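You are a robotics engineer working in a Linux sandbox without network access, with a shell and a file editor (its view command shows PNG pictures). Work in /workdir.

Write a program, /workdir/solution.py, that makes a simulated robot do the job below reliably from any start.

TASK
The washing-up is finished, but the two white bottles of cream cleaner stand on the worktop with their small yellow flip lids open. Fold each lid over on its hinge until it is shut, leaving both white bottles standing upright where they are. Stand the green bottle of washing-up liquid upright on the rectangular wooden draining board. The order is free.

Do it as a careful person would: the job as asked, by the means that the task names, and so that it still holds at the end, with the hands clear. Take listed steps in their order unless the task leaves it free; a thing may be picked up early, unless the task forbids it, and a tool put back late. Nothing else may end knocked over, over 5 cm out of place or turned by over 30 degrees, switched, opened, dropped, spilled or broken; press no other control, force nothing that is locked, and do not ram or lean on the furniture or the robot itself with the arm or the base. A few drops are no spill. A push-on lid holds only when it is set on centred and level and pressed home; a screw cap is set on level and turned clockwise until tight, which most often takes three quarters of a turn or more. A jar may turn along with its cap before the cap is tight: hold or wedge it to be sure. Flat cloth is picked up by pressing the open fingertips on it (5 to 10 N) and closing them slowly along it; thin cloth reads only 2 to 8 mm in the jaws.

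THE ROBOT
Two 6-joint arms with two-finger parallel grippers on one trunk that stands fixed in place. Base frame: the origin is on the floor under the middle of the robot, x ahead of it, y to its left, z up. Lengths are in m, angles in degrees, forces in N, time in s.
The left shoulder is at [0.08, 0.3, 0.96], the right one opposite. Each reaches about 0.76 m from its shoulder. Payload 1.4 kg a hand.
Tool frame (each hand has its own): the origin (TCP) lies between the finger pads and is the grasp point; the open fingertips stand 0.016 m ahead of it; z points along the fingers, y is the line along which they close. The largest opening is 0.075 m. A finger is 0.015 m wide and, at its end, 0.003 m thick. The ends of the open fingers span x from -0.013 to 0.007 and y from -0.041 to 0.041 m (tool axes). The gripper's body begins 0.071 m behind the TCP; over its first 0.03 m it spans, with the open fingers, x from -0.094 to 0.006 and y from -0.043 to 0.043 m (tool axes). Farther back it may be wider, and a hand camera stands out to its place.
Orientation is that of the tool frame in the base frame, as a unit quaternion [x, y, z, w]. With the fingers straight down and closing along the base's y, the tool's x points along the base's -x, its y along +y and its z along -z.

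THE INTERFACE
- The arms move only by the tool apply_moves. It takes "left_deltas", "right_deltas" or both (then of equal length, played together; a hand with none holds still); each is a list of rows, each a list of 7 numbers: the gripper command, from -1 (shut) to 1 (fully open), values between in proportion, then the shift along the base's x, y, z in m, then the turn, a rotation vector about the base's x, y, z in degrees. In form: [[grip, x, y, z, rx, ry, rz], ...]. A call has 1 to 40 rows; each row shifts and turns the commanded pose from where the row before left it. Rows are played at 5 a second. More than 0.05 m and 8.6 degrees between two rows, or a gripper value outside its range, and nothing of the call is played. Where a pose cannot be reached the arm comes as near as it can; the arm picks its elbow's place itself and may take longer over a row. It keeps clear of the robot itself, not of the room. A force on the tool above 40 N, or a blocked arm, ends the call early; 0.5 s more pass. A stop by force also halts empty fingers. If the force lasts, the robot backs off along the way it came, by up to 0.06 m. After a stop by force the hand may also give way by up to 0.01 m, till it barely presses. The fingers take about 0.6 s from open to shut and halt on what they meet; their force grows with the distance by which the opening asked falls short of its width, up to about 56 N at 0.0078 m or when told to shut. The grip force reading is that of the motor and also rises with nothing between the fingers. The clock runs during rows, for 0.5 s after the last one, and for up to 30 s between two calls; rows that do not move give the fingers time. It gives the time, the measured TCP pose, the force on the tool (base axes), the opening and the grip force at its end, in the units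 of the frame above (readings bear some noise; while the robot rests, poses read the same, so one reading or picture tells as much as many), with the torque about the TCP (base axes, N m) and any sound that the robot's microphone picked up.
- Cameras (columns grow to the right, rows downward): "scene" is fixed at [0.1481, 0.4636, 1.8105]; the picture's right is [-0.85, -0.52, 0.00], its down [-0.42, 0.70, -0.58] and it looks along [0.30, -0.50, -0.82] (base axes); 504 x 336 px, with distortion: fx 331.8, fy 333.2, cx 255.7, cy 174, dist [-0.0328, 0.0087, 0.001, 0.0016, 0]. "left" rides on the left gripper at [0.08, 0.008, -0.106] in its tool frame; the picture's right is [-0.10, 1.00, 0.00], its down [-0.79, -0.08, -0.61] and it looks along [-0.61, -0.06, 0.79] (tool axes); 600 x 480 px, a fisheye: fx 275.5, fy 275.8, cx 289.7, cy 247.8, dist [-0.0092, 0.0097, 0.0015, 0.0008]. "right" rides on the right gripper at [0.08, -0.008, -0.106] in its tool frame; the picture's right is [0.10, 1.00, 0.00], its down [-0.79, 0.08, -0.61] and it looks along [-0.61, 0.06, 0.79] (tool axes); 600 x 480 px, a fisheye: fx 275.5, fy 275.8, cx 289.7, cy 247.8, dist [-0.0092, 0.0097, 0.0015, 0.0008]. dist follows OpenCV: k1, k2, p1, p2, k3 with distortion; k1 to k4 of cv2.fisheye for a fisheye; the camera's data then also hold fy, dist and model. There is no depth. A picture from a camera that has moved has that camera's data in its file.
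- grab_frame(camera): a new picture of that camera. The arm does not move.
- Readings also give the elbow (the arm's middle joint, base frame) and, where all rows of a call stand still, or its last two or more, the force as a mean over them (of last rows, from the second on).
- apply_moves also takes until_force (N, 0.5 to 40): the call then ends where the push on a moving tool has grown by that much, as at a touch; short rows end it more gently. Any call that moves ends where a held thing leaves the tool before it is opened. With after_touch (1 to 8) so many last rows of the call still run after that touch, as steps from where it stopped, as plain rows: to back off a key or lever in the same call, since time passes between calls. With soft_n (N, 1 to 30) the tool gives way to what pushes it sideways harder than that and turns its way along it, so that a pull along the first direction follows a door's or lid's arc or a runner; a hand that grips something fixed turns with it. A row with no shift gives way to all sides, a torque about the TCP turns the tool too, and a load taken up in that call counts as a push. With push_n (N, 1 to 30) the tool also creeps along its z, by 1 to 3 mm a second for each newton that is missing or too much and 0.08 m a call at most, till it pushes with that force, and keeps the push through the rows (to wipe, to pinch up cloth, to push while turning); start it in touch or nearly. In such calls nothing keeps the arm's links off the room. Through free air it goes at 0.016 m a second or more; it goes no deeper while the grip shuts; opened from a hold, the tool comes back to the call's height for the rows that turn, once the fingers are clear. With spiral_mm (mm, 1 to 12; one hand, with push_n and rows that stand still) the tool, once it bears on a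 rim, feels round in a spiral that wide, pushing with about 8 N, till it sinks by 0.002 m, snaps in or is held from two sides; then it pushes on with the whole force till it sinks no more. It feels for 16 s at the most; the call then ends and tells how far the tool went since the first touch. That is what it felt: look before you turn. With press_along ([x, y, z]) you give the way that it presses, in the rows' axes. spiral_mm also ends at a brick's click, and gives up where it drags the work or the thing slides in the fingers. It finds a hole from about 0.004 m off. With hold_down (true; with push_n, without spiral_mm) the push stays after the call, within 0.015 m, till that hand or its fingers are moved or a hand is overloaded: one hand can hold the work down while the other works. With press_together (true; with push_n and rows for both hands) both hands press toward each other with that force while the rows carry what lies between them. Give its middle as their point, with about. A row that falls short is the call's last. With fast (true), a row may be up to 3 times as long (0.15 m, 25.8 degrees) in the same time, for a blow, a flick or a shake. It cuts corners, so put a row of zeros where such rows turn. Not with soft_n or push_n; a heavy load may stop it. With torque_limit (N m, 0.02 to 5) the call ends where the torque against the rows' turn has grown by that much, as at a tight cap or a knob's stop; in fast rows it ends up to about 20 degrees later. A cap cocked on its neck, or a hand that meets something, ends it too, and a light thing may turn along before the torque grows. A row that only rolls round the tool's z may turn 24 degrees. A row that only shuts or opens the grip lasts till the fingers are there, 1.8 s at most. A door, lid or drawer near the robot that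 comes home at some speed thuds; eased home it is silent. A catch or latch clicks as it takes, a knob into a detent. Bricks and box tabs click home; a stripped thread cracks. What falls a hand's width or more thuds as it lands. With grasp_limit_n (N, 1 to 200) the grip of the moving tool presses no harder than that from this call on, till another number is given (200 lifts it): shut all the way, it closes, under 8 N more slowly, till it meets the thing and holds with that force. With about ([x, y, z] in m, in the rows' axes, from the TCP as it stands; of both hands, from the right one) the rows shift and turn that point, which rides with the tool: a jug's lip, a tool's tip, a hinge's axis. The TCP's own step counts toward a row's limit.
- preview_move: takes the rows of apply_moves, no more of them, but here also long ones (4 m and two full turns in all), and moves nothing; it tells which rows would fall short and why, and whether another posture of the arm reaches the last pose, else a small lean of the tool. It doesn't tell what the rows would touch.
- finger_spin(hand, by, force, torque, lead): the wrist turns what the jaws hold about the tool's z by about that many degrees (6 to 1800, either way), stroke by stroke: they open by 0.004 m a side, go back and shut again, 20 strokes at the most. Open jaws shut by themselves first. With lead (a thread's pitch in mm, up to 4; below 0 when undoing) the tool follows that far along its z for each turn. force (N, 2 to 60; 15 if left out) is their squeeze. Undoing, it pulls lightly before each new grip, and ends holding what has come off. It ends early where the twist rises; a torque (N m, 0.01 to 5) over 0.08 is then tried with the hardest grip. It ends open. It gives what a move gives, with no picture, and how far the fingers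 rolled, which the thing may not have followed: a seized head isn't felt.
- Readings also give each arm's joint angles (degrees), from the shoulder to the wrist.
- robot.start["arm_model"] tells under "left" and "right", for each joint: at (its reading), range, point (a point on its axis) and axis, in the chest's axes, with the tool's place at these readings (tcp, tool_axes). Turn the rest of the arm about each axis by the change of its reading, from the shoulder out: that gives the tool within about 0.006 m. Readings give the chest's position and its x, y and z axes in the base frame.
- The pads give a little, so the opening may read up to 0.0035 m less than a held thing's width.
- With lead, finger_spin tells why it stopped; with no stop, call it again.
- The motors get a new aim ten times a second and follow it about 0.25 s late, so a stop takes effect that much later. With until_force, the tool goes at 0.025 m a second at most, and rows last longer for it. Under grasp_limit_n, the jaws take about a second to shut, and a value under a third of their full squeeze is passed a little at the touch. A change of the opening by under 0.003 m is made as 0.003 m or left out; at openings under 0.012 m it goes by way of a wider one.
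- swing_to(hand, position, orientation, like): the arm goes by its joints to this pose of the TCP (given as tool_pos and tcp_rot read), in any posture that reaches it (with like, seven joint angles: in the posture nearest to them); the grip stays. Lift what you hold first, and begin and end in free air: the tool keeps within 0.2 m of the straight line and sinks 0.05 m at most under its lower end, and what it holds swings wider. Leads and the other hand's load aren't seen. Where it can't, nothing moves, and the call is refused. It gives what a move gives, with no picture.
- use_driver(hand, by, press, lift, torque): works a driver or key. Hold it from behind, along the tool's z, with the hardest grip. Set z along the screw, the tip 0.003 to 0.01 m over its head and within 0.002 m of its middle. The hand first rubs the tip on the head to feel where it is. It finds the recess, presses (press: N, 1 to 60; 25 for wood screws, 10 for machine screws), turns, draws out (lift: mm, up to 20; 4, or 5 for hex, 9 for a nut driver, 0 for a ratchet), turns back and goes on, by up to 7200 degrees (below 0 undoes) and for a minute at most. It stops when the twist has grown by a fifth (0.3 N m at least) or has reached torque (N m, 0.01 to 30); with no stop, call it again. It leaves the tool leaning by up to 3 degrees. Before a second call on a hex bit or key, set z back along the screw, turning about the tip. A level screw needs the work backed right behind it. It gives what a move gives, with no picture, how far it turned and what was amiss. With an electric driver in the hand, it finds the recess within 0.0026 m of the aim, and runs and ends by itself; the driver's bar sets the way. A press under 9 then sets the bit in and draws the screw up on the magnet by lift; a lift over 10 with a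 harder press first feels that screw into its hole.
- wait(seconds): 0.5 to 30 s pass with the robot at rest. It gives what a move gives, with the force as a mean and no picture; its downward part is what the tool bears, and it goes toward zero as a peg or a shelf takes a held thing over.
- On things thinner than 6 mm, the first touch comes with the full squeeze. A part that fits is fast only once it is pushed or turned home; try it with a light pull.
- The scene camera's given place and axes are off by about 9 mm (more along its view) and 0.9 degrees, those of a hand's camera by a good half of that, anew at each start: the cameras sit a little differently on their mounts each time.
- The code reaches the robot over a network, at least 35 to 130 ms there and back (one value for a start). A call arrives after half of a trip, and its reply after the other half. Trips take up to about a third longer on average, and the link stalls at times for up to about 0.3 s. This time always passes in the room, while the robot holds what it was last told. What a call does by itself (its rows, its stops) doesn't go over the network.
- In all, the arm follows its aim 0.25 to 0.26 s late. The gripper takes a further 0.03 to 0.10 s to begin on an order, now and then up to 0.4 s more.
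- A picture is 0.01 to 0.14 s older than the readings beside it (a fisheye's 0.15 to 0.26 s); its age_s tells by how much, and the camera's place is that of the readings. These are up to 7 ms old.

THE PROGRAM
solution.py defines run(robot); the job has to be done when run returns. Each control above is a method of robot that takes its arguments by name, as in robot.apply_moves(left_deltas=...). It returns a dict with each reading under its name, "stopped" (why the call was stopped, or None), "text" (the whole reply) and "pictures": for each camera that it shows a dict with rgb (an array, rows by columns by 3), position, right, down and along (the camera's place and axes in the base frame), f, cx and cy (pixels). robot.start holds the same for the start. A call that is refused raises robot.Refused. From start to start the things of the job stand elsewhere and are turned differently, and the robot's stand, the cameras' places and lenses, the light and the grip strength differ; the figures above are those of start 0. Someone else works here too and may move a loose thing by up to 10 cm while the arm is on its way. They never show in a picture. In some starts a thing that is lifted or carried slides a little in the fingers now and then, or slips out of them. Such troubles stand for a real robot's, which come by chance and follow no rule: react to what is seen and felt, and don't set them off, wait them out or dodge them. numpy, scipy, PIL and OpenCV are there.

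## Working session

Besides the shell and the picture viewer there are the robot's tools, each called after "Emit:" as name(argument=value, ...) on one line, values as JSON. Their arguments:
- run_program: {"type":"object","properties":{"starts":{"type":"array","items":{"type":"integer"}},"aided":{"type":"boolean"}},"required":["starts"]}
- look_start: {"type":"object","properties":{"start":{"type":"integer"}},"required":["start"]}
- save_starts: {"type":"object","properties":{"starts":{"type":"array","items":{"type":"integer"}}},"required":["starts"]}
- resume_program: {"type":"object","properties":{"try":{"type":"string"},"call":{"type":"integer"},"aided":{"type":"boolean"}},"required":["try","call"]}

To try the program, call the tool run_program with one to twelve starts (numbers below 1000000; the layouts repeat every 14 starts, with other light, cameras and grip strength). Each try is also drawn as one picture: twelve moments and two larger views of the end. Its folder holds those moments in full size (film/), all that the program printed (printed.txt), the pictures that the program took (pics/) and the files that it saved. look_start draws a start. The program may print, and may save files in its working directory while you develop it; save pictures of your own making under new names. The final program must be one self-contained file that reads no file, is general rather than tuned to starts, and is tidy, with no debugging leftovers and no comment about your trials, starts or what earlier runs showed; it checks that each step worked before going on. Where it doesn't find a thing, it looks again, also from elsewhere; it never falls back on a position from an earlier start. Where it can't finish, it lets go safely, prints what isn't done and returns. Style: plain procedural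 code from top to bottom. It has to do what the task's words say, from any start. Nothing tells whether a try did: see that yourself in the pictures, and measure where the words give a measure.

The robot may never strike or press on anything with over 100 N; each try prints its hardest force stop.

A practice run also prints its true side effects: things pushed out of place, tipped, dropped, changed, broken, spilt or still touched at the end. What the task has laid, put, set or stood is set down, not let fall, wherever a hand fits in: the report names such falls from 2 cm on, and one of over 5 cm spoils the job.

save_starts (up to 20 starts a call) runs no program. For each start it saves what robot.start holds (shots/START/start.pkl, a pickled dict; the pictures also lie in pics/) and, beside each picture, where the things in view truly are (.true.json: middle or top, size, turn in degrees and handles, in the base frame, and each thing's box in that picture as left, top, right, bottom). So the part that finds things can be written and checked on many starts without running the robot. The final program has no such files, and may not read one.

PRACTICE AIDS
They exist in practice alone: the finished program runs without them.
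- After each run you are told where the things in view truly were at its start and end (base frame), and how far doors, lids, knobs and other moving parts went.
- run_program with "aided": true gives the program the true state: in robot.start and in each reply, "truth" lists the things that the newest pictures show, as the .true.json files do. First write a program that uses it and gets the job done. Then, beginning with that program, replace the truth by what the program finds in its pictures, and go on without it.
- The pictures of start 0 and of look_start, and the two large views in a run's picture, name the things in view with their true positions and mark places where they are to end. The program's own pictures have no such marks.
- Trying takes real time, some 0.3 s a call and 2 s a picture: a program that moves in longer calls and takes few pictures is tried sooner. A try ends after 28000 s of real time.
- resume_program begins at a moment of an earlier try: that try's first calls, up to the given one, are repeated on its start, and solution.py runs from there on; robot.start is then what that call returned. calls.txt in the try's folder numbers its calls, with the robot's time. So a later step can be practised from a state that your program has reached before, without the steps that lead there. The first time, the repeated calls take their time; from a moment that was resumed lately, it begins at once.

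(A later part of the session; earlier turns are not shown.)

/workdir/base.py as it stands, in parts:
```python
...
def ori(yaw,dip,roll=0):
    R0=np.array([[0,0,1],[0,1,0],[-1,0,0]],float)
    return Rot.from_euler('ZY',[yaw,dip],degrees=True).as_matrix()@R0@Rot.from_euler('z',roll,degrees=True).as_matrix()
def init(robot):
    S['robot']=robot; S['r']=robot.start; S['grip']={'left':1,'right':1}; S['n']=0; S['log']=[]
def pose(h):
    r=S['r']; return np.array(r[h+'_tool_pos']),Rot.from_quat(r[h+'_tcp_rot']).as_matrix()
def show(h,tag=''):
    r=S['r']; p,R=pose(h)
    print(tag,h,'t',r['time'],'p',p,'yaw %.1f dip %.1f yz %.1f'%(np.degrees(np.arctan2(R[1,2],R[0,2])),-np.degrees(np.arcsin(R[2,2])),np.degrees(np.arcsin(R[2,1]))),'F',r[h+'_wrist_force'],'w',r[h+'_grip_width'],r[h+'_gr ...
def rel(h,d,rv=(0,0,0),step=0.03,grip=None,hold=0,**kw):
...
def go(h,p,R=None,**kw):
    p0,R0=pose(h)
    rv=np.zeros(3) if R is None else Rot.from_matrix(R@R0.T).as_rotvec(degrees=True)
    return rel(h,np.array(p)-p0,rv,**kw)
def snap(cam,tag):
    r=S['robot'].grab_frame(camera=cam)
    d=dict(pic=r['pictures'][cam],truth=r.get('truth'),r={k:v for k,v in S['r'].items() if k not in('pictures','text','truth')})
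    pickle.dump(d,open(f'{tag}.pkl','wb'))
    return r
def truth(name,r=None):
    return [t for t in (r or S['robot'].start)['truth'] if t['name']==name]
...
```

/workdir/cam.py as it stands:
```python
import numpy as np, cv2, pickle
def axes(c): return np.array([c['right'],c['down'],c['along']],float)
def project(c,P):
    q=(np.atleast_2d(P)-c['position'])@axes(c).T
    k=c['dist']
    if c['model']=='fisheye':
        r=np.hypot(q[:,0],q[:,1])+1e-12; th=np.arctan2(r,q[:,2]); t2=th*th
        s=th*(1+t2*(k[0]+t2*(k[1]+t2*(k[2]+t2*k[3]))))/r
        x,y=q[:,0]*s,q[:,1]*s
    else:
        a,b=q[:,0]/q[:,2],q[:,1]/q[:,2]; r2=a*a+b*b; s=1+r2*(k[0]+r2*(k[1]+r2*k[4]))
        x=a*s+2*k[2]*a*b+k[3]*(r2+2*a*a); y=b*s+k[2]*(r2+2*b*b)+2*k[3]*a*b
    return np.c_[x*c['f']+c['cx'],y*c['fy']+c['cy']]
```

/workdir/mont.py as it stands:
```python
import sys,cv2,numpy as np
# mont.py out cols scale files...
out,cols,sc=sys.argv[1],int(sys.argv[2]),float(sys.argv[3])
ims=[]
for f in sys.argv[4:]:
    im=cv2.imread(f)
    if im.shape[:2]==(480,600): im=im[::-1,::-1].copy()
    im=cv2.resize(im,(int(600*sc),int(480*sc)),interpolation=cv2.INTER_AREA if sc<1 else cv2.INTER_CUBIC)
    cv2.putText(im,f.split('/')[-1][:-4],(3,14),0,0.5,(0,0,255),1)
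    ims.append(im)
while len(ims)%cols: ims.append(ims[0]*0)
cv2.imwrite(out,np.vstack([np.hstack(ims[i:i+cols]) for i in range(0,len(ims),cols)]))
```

Emit:
run_program(starts=[2,5], aided=true)

```text
start 2: the program ran to its end; ended at 38 s after 38 calls; force stops 0; side effects: none; picture: runs/003_start2/film.png
truly, at the start (base frame, m): cream cleaner flip lid middle [0.517, 0.047, 1.122], turned to 120.0 degrees (shut 0.0, open 150.0); second cream cleaner flip lid middle [0.497, -0.153, 1.122], turned to 120.0 degrees (shut 0.0, open 150.0); washing-up liquid middle [0.54, -0.318, 1.012], turned 2.0 degrees; draining board middle [0.75, -0.213, 0.91], turned -90.0 degrees; cream cleaner middle [0.53, -0.153, 1.003], turned 90.0 degrees; magnetic card middle [0.457, -0.498, 1.13], turned -180.0 degrees; end top drawer middle [0.61, -0.177, 0.735], slid to 0.0 (shut 0.0, open 0.4); cream cleaner middle [0.55, 0.047, 1.003], turned 90.0 degrees; magnetic card middle [0.541, -0.498, 1.135], turned 180.0 degrees; sink cupboard right door middle [0.423, 0.298, 0.481], turned to 0.0 degrees (shut 0.0, open 100.0)
truly, at the end (base frame, m): cream cleaner flip lid middle [0.517, 0.047, 1.122], turned to 120.0 degrees (shut 0.0, open 150.0); second cream cleaner flip lid middle [0.497, -0.153, 1.122], turned to 120.0 degrees (shut 0.0, open 150.0); washing-up liquid middle [0.54, -0.318, 1.012], turned 2.0 degrees; draining board middle [0.75, -0.213, 0.91], turned -90.0 degrees; cream cleaner middle [0.55, 0.047, 1.003], turned 90.0 degrees; magnetic card middle [0.457, -0.498, 1.13], turned -180.0 degrees; cream cleaner middle [0.53, -0.153, 1.003], turned 90.0 degrees; fork middle [0.774, 0.052, 0.992], turned 68.0 degrees; magnetic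 note pad middle [0.476, -0.498, 1.291], turned -180.0 degrees; wooden spatula middle [0.702, -0.106, 1.056], turned 164.0 degrees; magnetic card middle [0.541, -0.498, 1.135], turned 180.0 degrees; wooden spoon middle [0.755, -0.082, 1.06], turned 63.0 degrees; fork middle [0.809, 0.041, 0.977], turned 153.0 degrees; soup spoon middle [0.809, 0.084, 0.992], turned 11.0 degrees; enamel jug middle [0.706, -0.133, 1.02], turned -148.0 degrees; pastry brush middle [0.751, -0.146, 1.05], turned -67.0 degrees
truly, parts that move: cream cleaner flip lid turns from 0 (shut) to 150 (open) degrees: 120 at the start, 120 to 120 on the way, 120 at the end; second cream cleaner flip lid turns from 0 (shut) to 150 (open) degrees: 120 at the start, 120 to 120 on the way, 120 at the end; end top drawer slides from 0 (shut) to 400 (open) mm: 0 at the start, 0 to 0 on the way, 0 at the end; sink cupboard right door turns from 0 (shut) to 100 (open) degrees: 0 at the start, 0 to 0 on the way, 0 at the end
24 ] yaw 0.3 dip 38.0 yz 0.2 F [1.3, -2.4, 2.3] w 0.075 0.0 q [8.9, -40.0, 0.0, 108.7, 59.8, 96.6, 5.5] None 
grip right t 6.7 p [ 0.2774 -0.2808  1.1228] yaw 0.4 dip 38.0 yz 0.3 F [0.9, -1.4, 2.8] w 0.0381 0.0 q [9.2, -40.1, 0.0, 109.0, 59.5, 97.1, 5.9] None 
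grip right t 8.3 p [ 0.2773 -0.2802  1.1229] yaw 0.1 dip 38.2 yz -0.1 F [-0.1, -2.2, 2.0] w 0.0 44.2 q [9.8, -40.0, 0.0, 109.0, 59.5, 97.6, 5.9] None 
look left t 13.8 p [0.2797 0.2803 1.124 ] yaw 0.0 dip 37.7 yz 0.0 F [1.5, 2.3, 3.4] w 0.075 0.1 q [9.6, -39.8, 0.0, 109.0, 59.0, 97.5, 5.8] None 
grip left t 15.2 p [0.2797 0.2802 1.124 ] yaw -0.3 dip 37.7 yz -0.0 F [1.5, 1.0, 2.5] w 0.075 0.0 q [9.6, -39.8, 0.0, 109.0, 59.0, 97.5, 5.8] None 
grip left t 16.8 p [0.2788 0.2803 1.123 ] yaw -0.1 dip 37.4 yz -0.2 F [-0.2, 1.4, -0.3] w 0.0381 0.0 q [9.7, -40.3, 0.0, 109.5, 58.6, 97.7, 6.1] None 
grip left t 18.4 p [0.279  0.2803 1.1226] yaw -0.1 dip 37.5 yz -0.2 F [-0.5, 0.8, -0.8] w 0.0 44.3 q [9.7, -40.2, 0.0, 109.5, 58.6, 97.7, 6.1] None 
 right t 22.2 p [ 0.4103 -0.3178  1.0448] yaw -0.1 dip 37.5 yz 0.1 F [-2.1, 1.5, -0.1] w 0.075 0.1 q [-4.1, -18.6, 0.0, 118.8, 27.4, 86.9, -2.2] None 
 right t 23.4 p [ 0.4656 -0.3198  1.0705] yaw -0.5 dip 26.0 yz -0.3 F [-4.2, -0.7, -1.7] w 0.075 0.1 q [-3.8, -13.8, 0.0, 117.8, 12.0, 87.0, -1.8] None 
 right t 24.6 p [ 0.4956 -0.3181  1.115 ] yaw 0.0 dip 10.0 yz -0.4 F [3.9, 0.2, 2.5] w 0.075 0.0 q [-3.7, -14.2, 0.0, 121.6, -7.5, 86.2, -1.0] None 
 right t 26.0 p [ 0.3913 -0.3155  1.1397] yaw 0.0 dip 24.6 yz 0.4 F [1.6, 1.4, -0.6] w 0.075 0.0 q [-4.5, -28.2, 0.0, 111.7, 31.1, 85.9, -1.4] None 
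 right t 27.8 p [ 0.3958 -0.1565  1.1409] yaw 10.3 dip 25.4 yz -0.2 F [-2.4, -3.6, -3.9] w 0.075 0.1 q [30.2, -19.4, 0.0, 105.6, 30.6, 107.8, 8.6] None 
 right t 28.8 p [ 0.443  -0.1505  1.1389] yaw 9.6 dip 25.1 yz -0.0 F [-4.5, -0.9, -3.6] w 0.075 0.1 q [26.7, -10.4, 0.0, 100.0, 26.5, 105.4, 7.4] None 
 left t 32.9 p [0.4015 0.0495 1.138 ] yaw -0.0 dip 25.3 yz 0.2 F [-3.4, 5.3, -5.6] w 0.0749 0.0 q [50.0, 1.1, 0.0, 86.8, 38.6, 133.7, 26.8] None 
 left t 34.2 p [0.4618 0.0468 1.1409] yaw 0.2 dip 24.7 yz -0.0 F [-5.6, 6.6, -5.0] w 0.0749 0.0 q [43.3, 9.8, 0.0, 77.9, 34.7, 128.8, 21.7] None 
 left t 35.8 p [0.4562 0.1441 1.1405] yaw -29.8 dip 24.7 yz -0.1 F [-0.9, 0.0, -2.6] w 0.0749 0.1 q [17.8, -7.9, 0.0, 97.9, 25.4, 79.1, -5.0] None 
 left t 37.7 p [0.5155 0.0963 1.1413] yaw -64.8 dip 14.9 yz 0.1 F [-7.1, 0.7, -5.7] w 0.0749 0.0 q [9.9, 13.6, 0.0, 80.9, 20.5, 37.6, -20.3] None

start 5: the program ran to its end; ended at 38 s after 38 calls; force stops 0; side effects: none; picture: runs/003_start5/film.png
truly, at the start (base frame, m): cream cleaner flip lid middle [0.517, 0.141, 1.122], turned to 120.0 degrees (shut 0.0, open 150.0); second cream cleaner flip lid middle [0.497, -0.059, 1.122], turned to 120.0 degrees (shut 0.0, open 150.0); washing-up liquid middle [0.506, -0.163, 1.012], turned -82.0 degrees; draining board middle [0.75, -0.119, 0.91], turned -90.0 degrees; cream cleaner middle [0.55, 0.141, 1.003], turned 90.0 degrees; cream cleaner middle [0.53, -0.059, 1.003], turned 90.0 degrees; end top drawer middle [0.61, -0.177, 0.735], slid to 0.0 (shut 0.0, open 0.4); sink cupboard right door middle [0.423, 0.298, 0.481], turned to 0.0 degrees (shut 0.0, open 100.0)
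truly, at the end (base frame, m): cream cleaner flip lid middle [0.517, 0.141, 1.122], turned to 120.0 degrees (shut 0.0, open 150.0); second cream cleaner flip lid middle [0.497, -0.059, 1.122], turned to 120.0 degrees (shut 0.0, open 150.0); washing-up liquid middle [0.506, -0.163, 1.012], turned -82.0 degrees; draining board middle [0.75, -0.119, 0.91], turned -90.0 degrees; cream cleaner middle [0.55, 0.141, 1.003], turned 90.0 degrees; magnetic card middle [0.457, -0.498, 1.13], turned -180.0 degrees; fork middle [0.774, 0.146, 0.992], turned 68.0 degrees; cream cleaner middle [0.53, -0.059, 1.003], turned 90.0 degrees; wooden spatula middle [0.702, -0.012, 1.056], turned 164.0 degrees; magnetic note pad middle [0.476, -0.498, 1.291], turned -180.0 degrees; magnetic card middle [0.541, -0.498, 1.135], turned 180.0 degrees; wooden spoon middle [0.755, 0.012, 1.06], turned 63.0 degrees; fork middle [0.809, 0.135, 0.977], turned 153.0 degrees; soup spoon middle [0.809, 0.178, 0.992], turned 11.0 degrees; enamel jug middle [0.706, -0.039, 1.02], turned -148.0 degrees; pastry brush middle [0.751, -0.052, 1.05], turned -67.0 degrees
truly, parts that move: cream cleaner flip lid turns from 0 (shut) to 150 (open) degrees: 120 at the start, 120 to 120 on the way, 120 at the end; second cream cleaner flip lid turns from 0 (shut) to 150 (open) degrees: 120 at the start, 120 to 120 on the way, 120 at the end; end top drawer slides from 0 (shut) to 400 (open) mm: 0 at the start, 0 to 0 on the way, 0 at the end; sink cupboard right door turns from 0 (shut) to 100 (open) degrees: 0 at the start, 0 to 0 on the way, 0 at the end
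.1222] yaw 0.2 dip 38.0 yz -0.2 F [1.5, -0.6, 1.9] w 0.075 0.0 q [9.4, -40.0, 0.0, 109.2, 59.2, 97.1, 5.5] None 
grip right t 6.7 p [ 0.2789 -0.2805  1.1223] yaw 0.6 dip 38.0 yz 0.2 F [0.6, 1.7, 0.4] w 0.038 0.0 q [9.1, -40.0, 0.0, 109.2, 59.1, 96.7, 5.5] None 
grip right t 8.4 p [ 0.2788 -0.2806  1.1225] yaw -0.0 dip 37.9 yz -0.2 F [0.8, -1.7, 1.3] w 0.0 41.9 q [9.7, -40.0, 0.0, 109.2, 59.1, 97.7, 5.7] None 
look left t 13.9 p [0.2782 0.2811 1.1245] yaw -0.4 dip 37.8 yz -0.1 F [1.5, 2.6, 0.7] w 0.075 0.0 q [9.2, -40.0, 0.0, 108.8, 59.3, 97.0, 5.5] None 
grip left t 15.3 p [0.2783 0.2808 1.1247] yaw -0.1 dip 37.7 yz -0.3 F [1.0, 2.1, 2.7] w 0.075 0.0 q [9.3, -40.0, 0.0, 108.8, 59.2, 97.2, 6.0] None 
grip left t 16.9 p [0.2786 0.2811 1.1245] yaw -0.1 dip 37.6 yz -0.2 F [0.5, 0.8, 1.7] w 0.038 0.1 q [9.3, -40.1, 0.0, 109.0, 59.1, 97.3, 5.9] None 
grip left t 18.6 p [0.2787 0.2809 1.1244] yaw 0.1 dip 37.6 yz -0.1 F [0.4, 1.6, 0.2] w 0.0 41.5 q [9.4, -40.1, 0.0, 109.0, 59.1, 97.4, 5.9] None 
 right t 22.2 p [ 0.3745 -0.1637  1.0403] yaw -0.1 dip 38.2 yz -0.4 F [0.2, -1.4, -0.1] w 0.075 0.2 q [32.9, -16.3, 0.0, 116.7, 32.7, 115.3, 21.4] None 
 right t 23.4 p [ 0.4349 -0.1631  1.0778] yaw -0.0 dip 25.1 yz 0.2 F [0.7, 0.4, 0.7] w 0.075 0.0 q [29.4, -12.8, 0.0, 115.3, 15.8, 116.4, 13.7] None 
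 right t 24.6 p [ 0.4598 -0.1609  1.114 ] yaw 0.0 dip 10.4 yz 0.2 F [1.1, -0.1, -0.7] w 0.075 0.0 q [29.6, -13.9, 0.0, 120.8, -5.0, 119.0, 6.0] None 
 right t 26.1 p [ 0.3563 -0.1636  1.1376] yaw -0.3 dip 24.3 yz -0.7 F [1.3, 1.2, -2.6] w 0.075 0.0 q [40.1, -24.2, 0.0, 108.6, 36.4, 126.1, 18.5] None 
 right t 27.4 p [ 0.3963 -0.0634  1.1424] yaw 9.4 dip 25.2 yz 0.6 F [-2.1, -4.6, -4.6] w 0.075 0.0 q [46.1, -6.3, 0.0, 94.3, 32.3, 122.7, 18.2] None 
 right t 28.4 p [ 0.444  -0.0565  1.1413] yaw 10.4 dip 25.3 yz 0.1 F [-2.4, -0.1, -0.2] w 0.075 0.0 q [40.8, 1.6, 0.0, 87.5, 29.6, 117.2, 14.1] None 
 left t 32.8 p [0.398  0.1431 1.1357] yaw 0.1 dip 25.4 yz 0.3 F [-2.0, 4.0, -5.4] w 0.075 0.1 q [37.4, -14.5, 0.0, 102.4, 33.0, 123.4, 18.0] None 
 left t 34.1 p [0.4641 0.1386 1.142 ] yaw 0.1 dip 24.7 yz -0.3 F [-6.2, 3.2, -5.0] w 0.075 0.1 q [30.7, -3.0, 0.0, 92.3, 28.9, 117.8, 14.3] None 
 left t 35.7 p [0.4527 0.2395 1.1378] yaw -30.0 dip 24.9 yz -0.4 F [-1.4, -0.5, -2.5] w 0.075 0.0 q [-1.2, -11.1, 0.0, 100.1, 29.5, 62.1, -13.9] None 
 left t 37.5 p [0.5186 0.1908 1.1443] yaw -65.1 dip 14.8 yz 0.9 F [-6.0, -3.6, -3.6] w 0.075 0.1 q [-3.8, 15.5, 0.0, 74.8, 35.9, 25.6, -34.3] None
```

```bash
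cd /workdir && cat > mp.py <<'EOF'
import sys,cv2,numpy as np,pickle
# mp.py out cols scale pkl...   (upright views from pickles)
out,cols,sc=sys.argv[1],int(sys.argv[2]),float(sys.argv[3])
ims=[]
for f in sys.argv[4:]:
    im=pickle.load(open(f+'.pkl','rb'))['pic']['rgb'][:,:,::-1]
    if im.shape[:2]==(480,600): im=im[::-1,::-1].copy()
    im=cv2.resize(im,(int(600*sc),int(480*sc)),interpolation=cv2.INTER_AREA if sc<1 else cv2.INTER_CUBIC)
    cv2.putText(im,'/'.join(f.split('/')[-2:])[4:],(3,14),0,0.5,(0,0,255),1)
    ims.append(im)
while len(ims)%cols: ims.append(ims[0]*0)
cv2.imwrite(out,np.vstack([np.hstack(ims[i:i+cols]) for i in range(0,len(ims),cols)]))
EOF
A=runs/003_start2; B=runs/003_start5; python3 mp.py tmp/a.png 4 0.75 $A/right_grip1 $A/right_grip-1 $B/right_grip1 $B/left_grip-1 $A/g0 $A/g2 $B/g0 $B/g2 $A/w1 $B/w0 $B/w3 $B/w5
```

```text
(no output)
```

View /workdir/tmp/a.png

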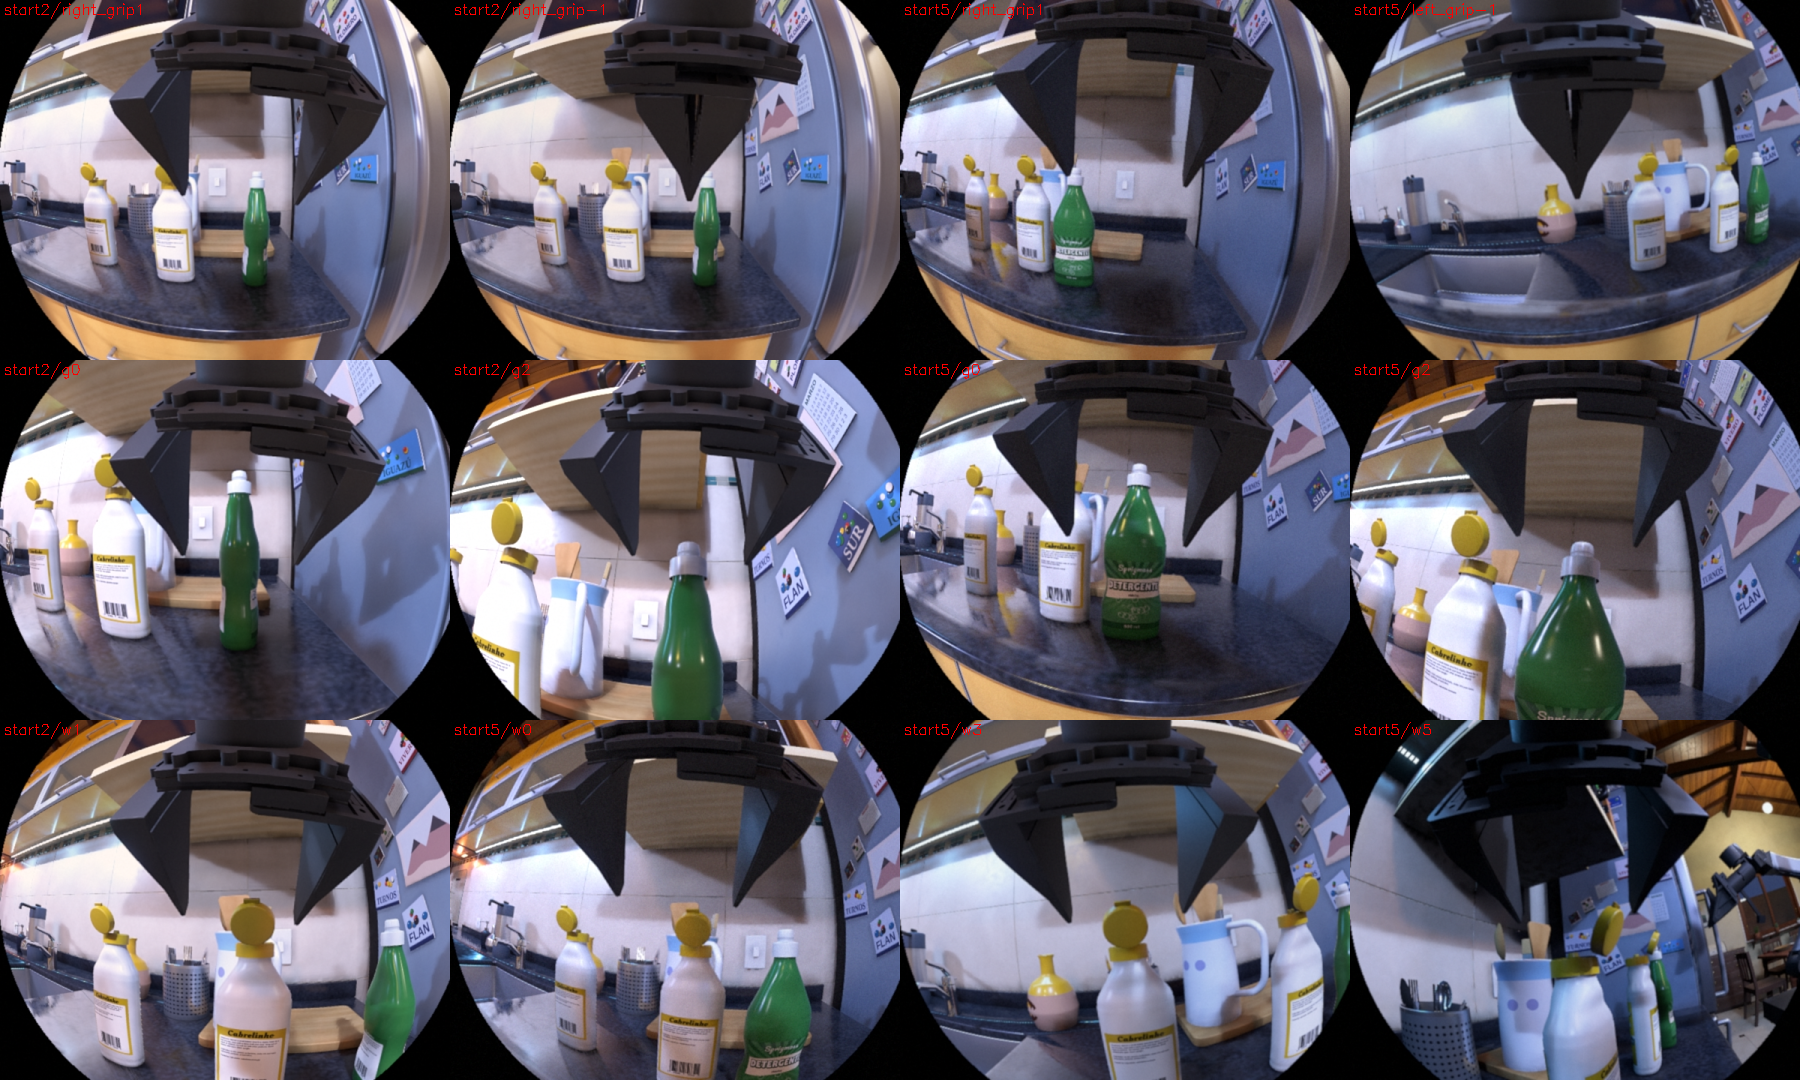

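```bash
cd /workdir && python3 -c "
import pickle,cv2,numpy as np
def L(f): return pickle.load(open(f+'.pkl','rb'))['pic']['rgb'][::-1,::-1,::-1]
def gm(im): return (255*(im/255.)**0.6).astype(np.uint8)
a=L('runs/003_start5/w3')[40:290,90:470]
b=L('runs/003_start5/left_grip-1')[40:290,210:400]
c=L('runs/003_start5/w0')[40:290,110:490]
d=L('runs/003_start2/right_grip-1')[40:290,230:420]
cv2.imwrite('tmp/a.png',cv2.resize(gm(np.vstack([np.hstack([a,b]),np.hstack([c,d])])),None,fx=2.5,fy=2.5,interpolation=cv2.INTER_CUBIC))
"
```

```text
(no output)
```

View /workdir/tmp/a.png

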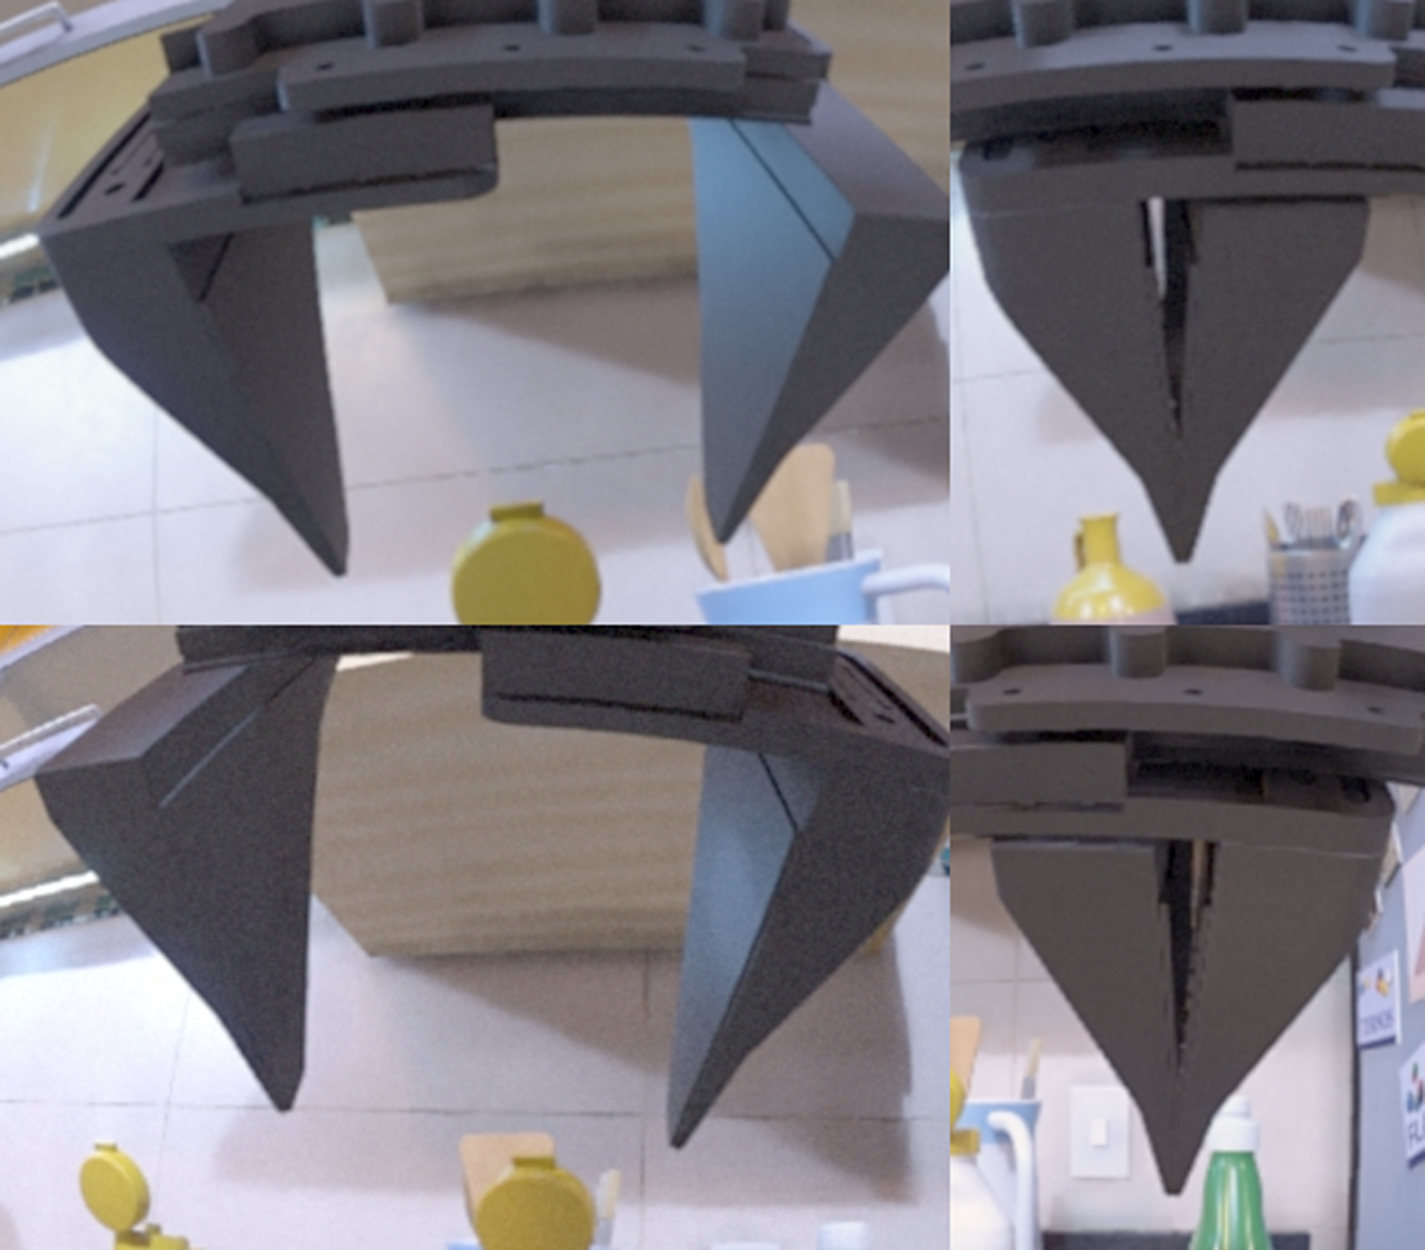

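```bash
cd /workdir && cat > fingerfit.py <<'EOF'
from cam import *
from scipy.spatial.transform import Rotation as Rot
from scipy.optimize import least_squares
from scipy.ndimage import map_coordinates
from scipy.sparse import lil_matrix
import glob
np.set_printoptions(precision=4,suppress=True,linewidth=170)
def toolcam(c,h):
    s=1 if h=='left' else -1
    al=np.array([-0.6094,-0.0597*s,0.7906]); ri=np.array([-0.0975*s,0.9952,0]); al/=np.linalg.norm(al); ri-=al*(ri@al); ri/=np.linalg.norm(ri)
    return dict(c,position=np.array([0.0795,0.008*s,-0.1064]),right=ri,down=np.cross(al,ri),along=al)
views=[]
for s in range(20):
    d=pickle.load(open(f'shots/{s}/start.pkl','rb'))
    for h in('left','right'):
        if d[h+'_tool_pos'][2]<0.9: views.append(dict(id=(s,h),c=toolcam(d['pictures'][h],h),w=0.075))
for run,s in(('003_start2',2),('003_start5',5)):
    for n,h in (('right_grip1','right'),('right_grip0','right'),('right_grip-1','right'),('left_grip1','left'),('left_grip0','left'),('left_grip-1','left'),('w0','right'),('w3','left')):
        d=pickle.load(open(f'runs/{run}/{n}.pkl','rb'))
        views.append(dict(id=(s,h),c=toolcam(d['pic'],h),w=d['r'][h+'_grip_width']))
V0=np.array([[-0.04,0,-0.03],[-0.006,0,0.016],[0.002,0,0.016],[0.002,0.002,0.016],[0.005,0.008,-0.008],[0.005,0.027,-0.04]])
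NS=[12,2,2,8,12]
def outline(V,w):
    P=[];T=[]
    for s in(1,-1):
        Q=V*[1,s,1]+[0,s*w/2,0]
        for i,n in enumerate(NS):
            if w<0.01 and i<2: continue
            t=(np.arange(n)+0.5)/n
            P.append(Q[i]+t[:,None]*(Q[i+1]-Q[i])); T.append(np.tile(s*(Q[i+1]-Q[i])/np.linalg.norm(Q[i+1]-Q[i]),(n,1)))
    return np.vstack(P),np.vstack(T)
def proj(v,V,x):
    c=v['c']; P,T=outline(V,v['w'])
    R=Rot.from_rotvec(x[3:6]).as_matrix()
    c=dict(c,position=c['position']+x[:3],right=R@c['right'],down=R@c['down'],along=R@c['along'])
    uv=project(c,P); t=project(c,P+1e-4*T)-uv; t/=np.linalg.norm(t,axis=1)[:,None]
    return uv,np.c_[t[:,1],-t[:,0]]
def samp(g,uv): return map_coordinates(g,[uv[...,1],uv[...,0]],order=1,mode='nearest')
for v in views:
    g=cv2.GaussianBlur(v['c']['rgb'].astype(np.float32).max(2),(0,0),0.8); v['g']=g
ids=sorted({v['id'] for v in views}); X={}
V=V0.copy()
for i in ids:
    v=[v for v in views if v['id']==i][0]; best=(-1e9,)
    g=cv2.GaussianBlur(v['g'],(0,0),2); A=axes(v['c'])
    for a in np.arange(-.015,.0151,.003):
      for b in np.arange(-.015,.0151,.003):
        for cc in np.arange(-.025,.0251,.005):
            x=np.r_[np.array([a,b,cc])@A,0,0,0]; uv,n=proj(v,V,x)
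            sc=(samp(g,uv+5*n)-samp(g,uv-5*n)).mean()
            if sc>best[0]: best=(sc,x)
    X[i]=best[1]
for it,L in enumerate((12,8,5,4,3)):
    obs=[]
    for v in views:
        uv,n=proj(v,V,X[v['id']]); t=np.arange(-L,L+.01,.1)
        pr=uv[:,None]+t[None,:,None]*n[:,None]
        r=samp(v['g'],pr+1.0*n[:,None])-samp(v['g'],pr-1.0*n[:,None])
        k=r.argmax(1); obs.append((uv+t[k][:,None]*n,n,(r.max(1)>12)*1.0))
    def un(p):
        W=V0.copy(); W[0,0]=p[0]; W[1,0]=p[1]; W[2,0]=W[3,0]=p[2]; W[3,1]=p[3]; W[4]=p[4:7]; W[5,:2]=p[7:9]; W[1,2]=p[9]
        return W,{i:p[10+6*k:16+6*k] for k,i in enumerate(ids)}
    def res(p):
        W,Y=un(p); r=[((proj(v,W,Y[v['id']])[0]-o[0])*o[1]).sum(1)*o[2] for v,o in zip(views,obs)]
        return np.r_[np.concatenate(r),np.concatenate([Y[i]/[.02,.02,.02,.02,.02,.02] for i in ids]),(p[9]-0.016)/0.004]
    p0=np.r_[V[0,0],V[1,0],V[2,0],V[3,1],V[4],V[5,:2],V[1,2],np.concatenate([X[i] for i in ids])]
    N=len(res(p0)); J=lil_matrix((N,len(p0)),dtype=int); J[:,:10]=1; o0=0
    for v,o in zip(views,obs):
        k=ids.index(v['id']); J[o0:o0+len(o[0]),10+6*k:16+6*k]=1; o0+=len(o[0])
    for k in range(6*len(ids)): J[o0+k,10+k]=1
    r=least_squares(res,p0,jac_sparsity=J,loss='soft_l1',f_scale=0.7,x_scale=0.01,max_nfev=40)
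    V,X=un(r.x); print(it,np.median(np.abs(r.fun)),np.sqrt(np.mean(r.fun**2)))
print(V)
M=np.array([X[i] for i in ids]); A=axes(views[0]['c'])
print('mean',M.mean(0),'sd',M.std(0)); print((M[:,:3]@A.T).std(0),np.abs(M[:,:3]@A.T).max(0))
out=[]
for v in views[:2]+views[-6:-4]+views[-2:]:
    im=cv2.resize(v['c']['rgb'][:,:,::-1],None,fx=2,fy=2); uv,n=proj(v,V,X[v['id']])
    for u in uv: cv2.circle(im,tuple(int(round(x)) for x in u*2+.5),1,(0,0,255),-1)
    out.append(im[350:720,250:950])
cv2.imwrite('tmp/a.png',np.vstack([np.hstack(out[i:i+2]) for i in(0,2,4)]))
EOF
time python3 fingerfit.py
```

```text
0 0.2084395398372031 1.781994019164257
1 0.16504559585253686 0.8224742956607668
2 0.16276398540184261 0.6680518328228604
3 0.17102222398574168 0.5572821264914862
4 0.17321077867488746 0.4931874128794263
[[-0.0395  0.     -0.03  ]
 [-0.0057  0.      0.0175]
 [ 0.0069  0.      0.016 ]
 [ 0.0069  0.0024  0.016 ]
 [ 0.0084  0.0062 -0.0126]
 [ 0.0084  0.0177 -0.04  ]]
mean [ 0.0001 -0.0007  0.0002  0.0005  0.0009 -0.0042] sd [0.0058 0.0034 0.0105 0.0159 0.0097 0.0098]
[0.0035 0.0045 0.0111] [0.0091 0.0135 0.0411]
real	0m49.803s
user	0m49.547s
sys	0m0.248s
```

View /workdir/tmp/a.png

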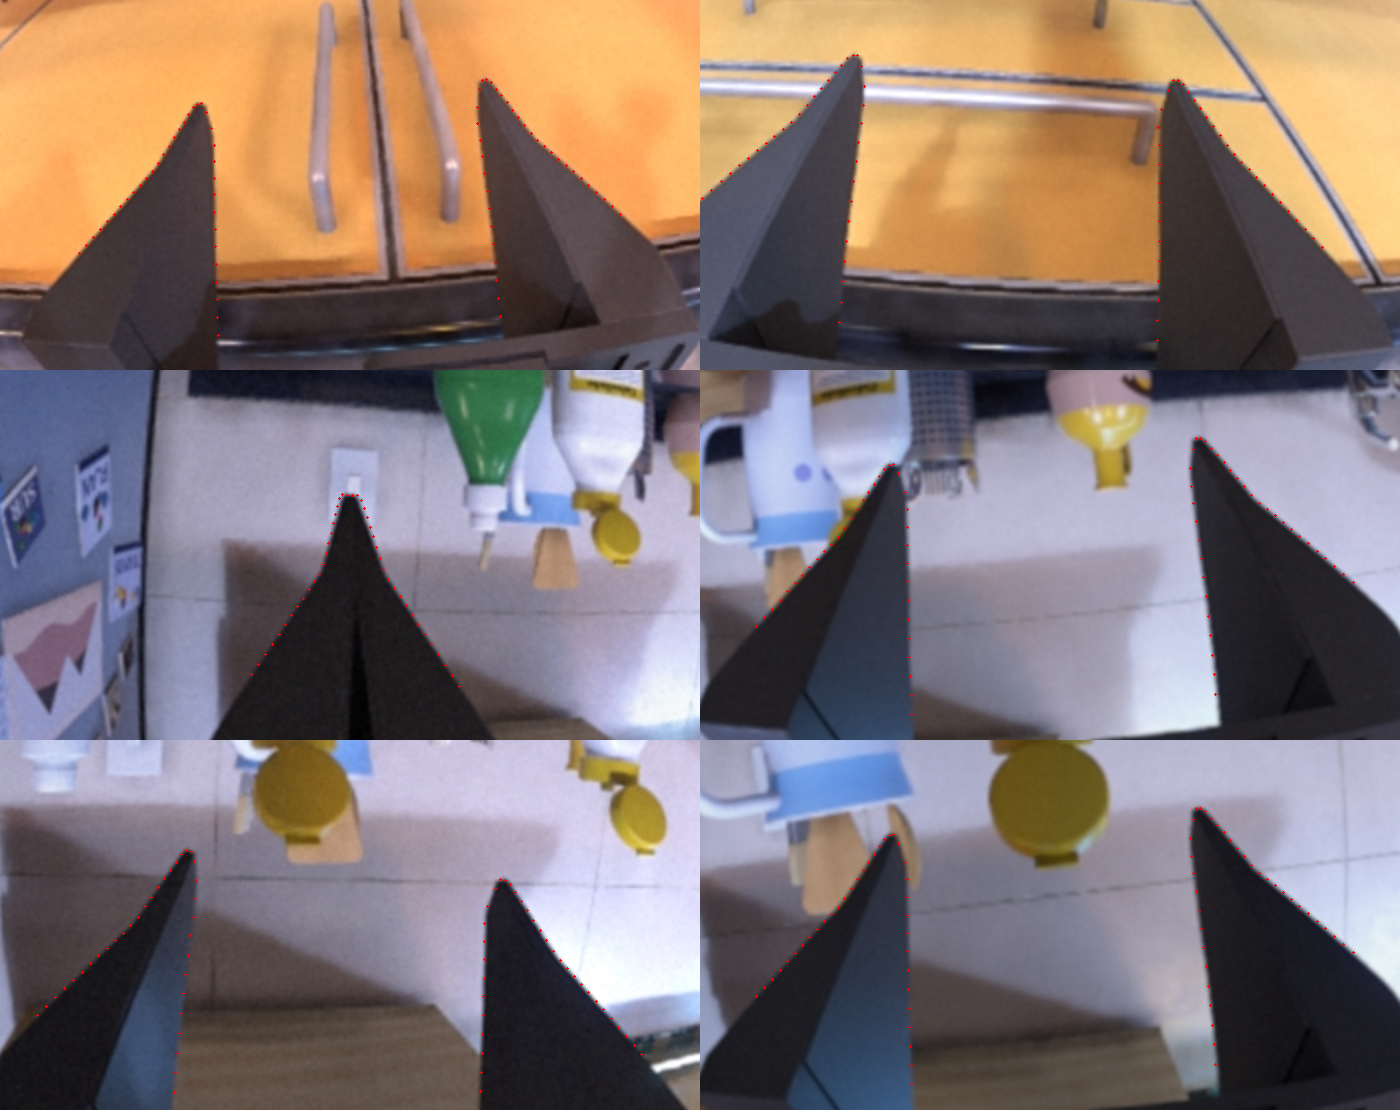

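```bash
cd /workdir && python3 -c "
import pickle,numpy as np,cv2
from scipy.spatial.transform import Rotation as Rot
np.set_printoptions(precision=3,suppress=True,linewidth=170)
for s in (6,8,9,10,12,13):
    d=pickle.load(open(f'shots/{s}/start.pkl','rb'))
    for h in ('left','right'):
        R=Rot.from_quat(d[h+'_tcp_rot']).as_matrix(); print(s,h,d[h+'_tool_pos'],R[:,2],R[:,1],d[h+'_joint angles'])
"; python3 mont.py tmp/a.png 4 0.7 shots/6/pics/000_right.png shots/8/pics/000_right.png shots/10/pics/000_right.png shots/13/pics/000_right.png
```

```text
6 left [0.3057, 0.301, 1.0333] [ 0.004 -0.004 -1.   ] [ 0.     1.    -0.004] [-0.3, 4.8, 0.0, 87.4, 87.6, 89.8, -0.3]
6 right [0.3974, -0.2978, 1.0358] [ 0.482  0.009 -0.876] [-0.013  1.     0.003] [0.2, -1.8, 0.0, 95.6, 57.4, 89.6, -0.3]
8 left [0.2386, 0.462, 1.0338] [ 0.008  0.002 -1.   ] [-0.004  1.     0.002] [-36.2, 1.4, 0.0, 90.8, 87.4, 89.8, -36.0]
8 right [0.4971, -0.3009, 1.036] [ 0.482 -0.005 -0.876] [-0.002  1.    -0.007] [0.0, 21.1, 0.0, 68.6, 61.5, 90.3, -0.3]
9 left [0.3058, 0.3024, 1.032] [ 0.     0.008 -1.   ] [0.    1.    0.008] [-0.3, 4.8, 0.0, 87.6, 87.5, 90.4, -0.3]
9 right [0.398, -0.3016, 1.0354] [ 0.483 -0.01  -0.876] [ 0.002  1.    -0.01 ] [0.0, -1.7, 0.0, 95.6, 57.2, 90.5, -0.2]
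10 left [0.3069, 0.301, 1.0331] [ 0.006  0.006 -1.   ] [0.006 1.    0.006] [0.1, 4.7, 0.0, 87.4, 87.4, 90.4, -0.2]
10 right [0.4975, -0.3016, 1.0344] [ 0.479 -0.007 -0.878] [ 0.     1.    -0.008] [0.0, 21.4, 0.0, 68.4, 61.6, 90.4, -0.3]
12 left [0.3074, 0.298, 0.8851] [ 0.008 -0.006 -1.   ] [ 0.01   1.    -0.006] [0.3, 7.9, 0.0, 118.2, 53.4, 89.6, -0.3]
12 right [0.2987, -0.2445, 0.8844] [ 0.     0.006 -1.   ] [0.    1.    0.006] [10.9, 7.6, 0.0, 118.7, 53.5, 89.7, 11.0]
13 left [0.3065, 0.2983, 0.8846] [ 0.006 -0.004 -1.   ] [ 0.008  1.    -0.004] [0.3, 7.9, 0.0, 118.3, 53.5, 89.8, -0.2]
13 right [0.2921, -0.3773, 0.8838] [-0.002 -0.008 -1.   ] [-0.01   1.    -0.008] [-15.4, 7.4, 0.0, 119.1, 53.5, 90.4, -16.0]
```

View /workdir/tmp/a.png

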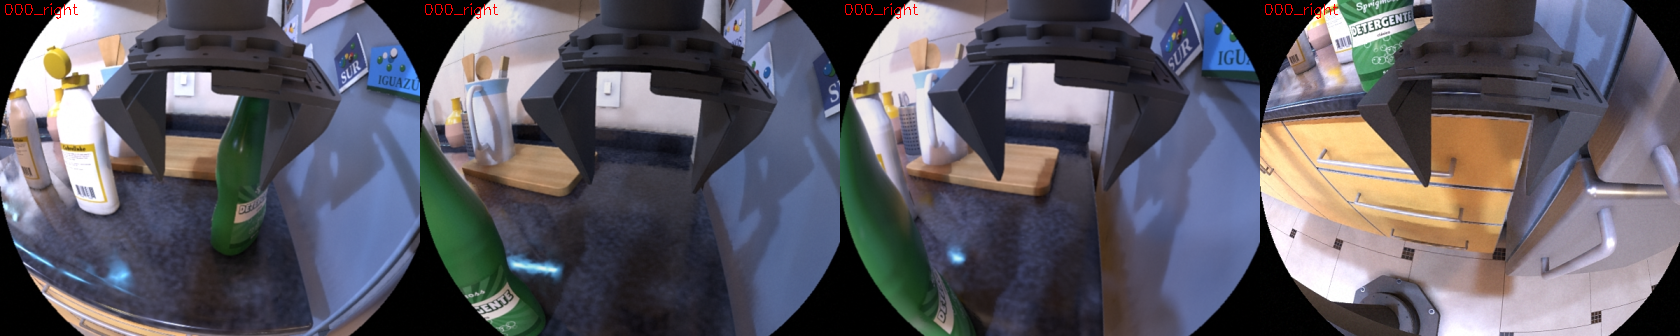

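```bash
cd /workdir && cat >> base.py <<'EOF'
def retreat():
    for h,s in(('right',-1),('left',1)):
        p,R=pose(h)
        go(h,[p[0]-0.035,p[1],max(p[2],0.95)+0.06],ori(0,min(75,-np.degrees(np.arcsin(R[2,2]))-5)))
        p,R=pose(h)
        go(h,[min(p[0],0.40),p[1],1.12],ori(0,50))
        go(h,[0.27,s*0.28,1.14],ori(0,38),hold=1)
EOF
cat > e3.py <<'EOF'
def run(robot):
    init(robot)
    G=np.array(truth('washing-up liquid')[0]['centre'])
    W=sorted([np.array(t['centre']) for t in truth('cream cleaner')],key=lambda c:c[1])
    retreat()
    snap('scene','scene'); snap('right','homeR'); snap('left','homeL')
    h='right'
    yaw=np.degrees(np.arctan2(G[1]+0.3,G[0]-0.06)); u=np.array([np.cos(np.radians(yaw)),np.sin(np.radians(yaw)),0])
    go(h,[*(G-0.13*u)[:2],1.12],ori(yaw,30),hold=1); snap(h,'g0')
    go(h,[*(G-0.06*u)[:2],1.115],ori(yaw,10),hold=1); snap(h,'g1')
    go(h,[*(G-0.13*u)[:2],1.22],ori(yaw,38),hold=1); snap(h,'b0')
    go(h,[0.27,-0.28,1.14],ori(0,38))
    h='left'
    for i in(1,0):
        yaw=0.5*np.degrees(np.arctan2(W[i][1]-0.3,W[i][0]-0.06)); u=np.array([np.cos(np.radians(yaw)),np.sin(np.radians(yaw)),0])
        go(h,[*(W[i]-0.17*u)[:2],1.15],ori(yaw,30),hold=1); snap(h,f'w{i}a')
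        go(h,[*(W[i]-0.09*u)[:2],1.14],ori(yaw,25),hold=1); snap(h,f'w{i}b')
        go(h,[*(W[i]-0.17*u)[:2],1.15],ori(yaw,30))
EOF
cat base.py e3.py > solution.py
```

```text
(no output)
```

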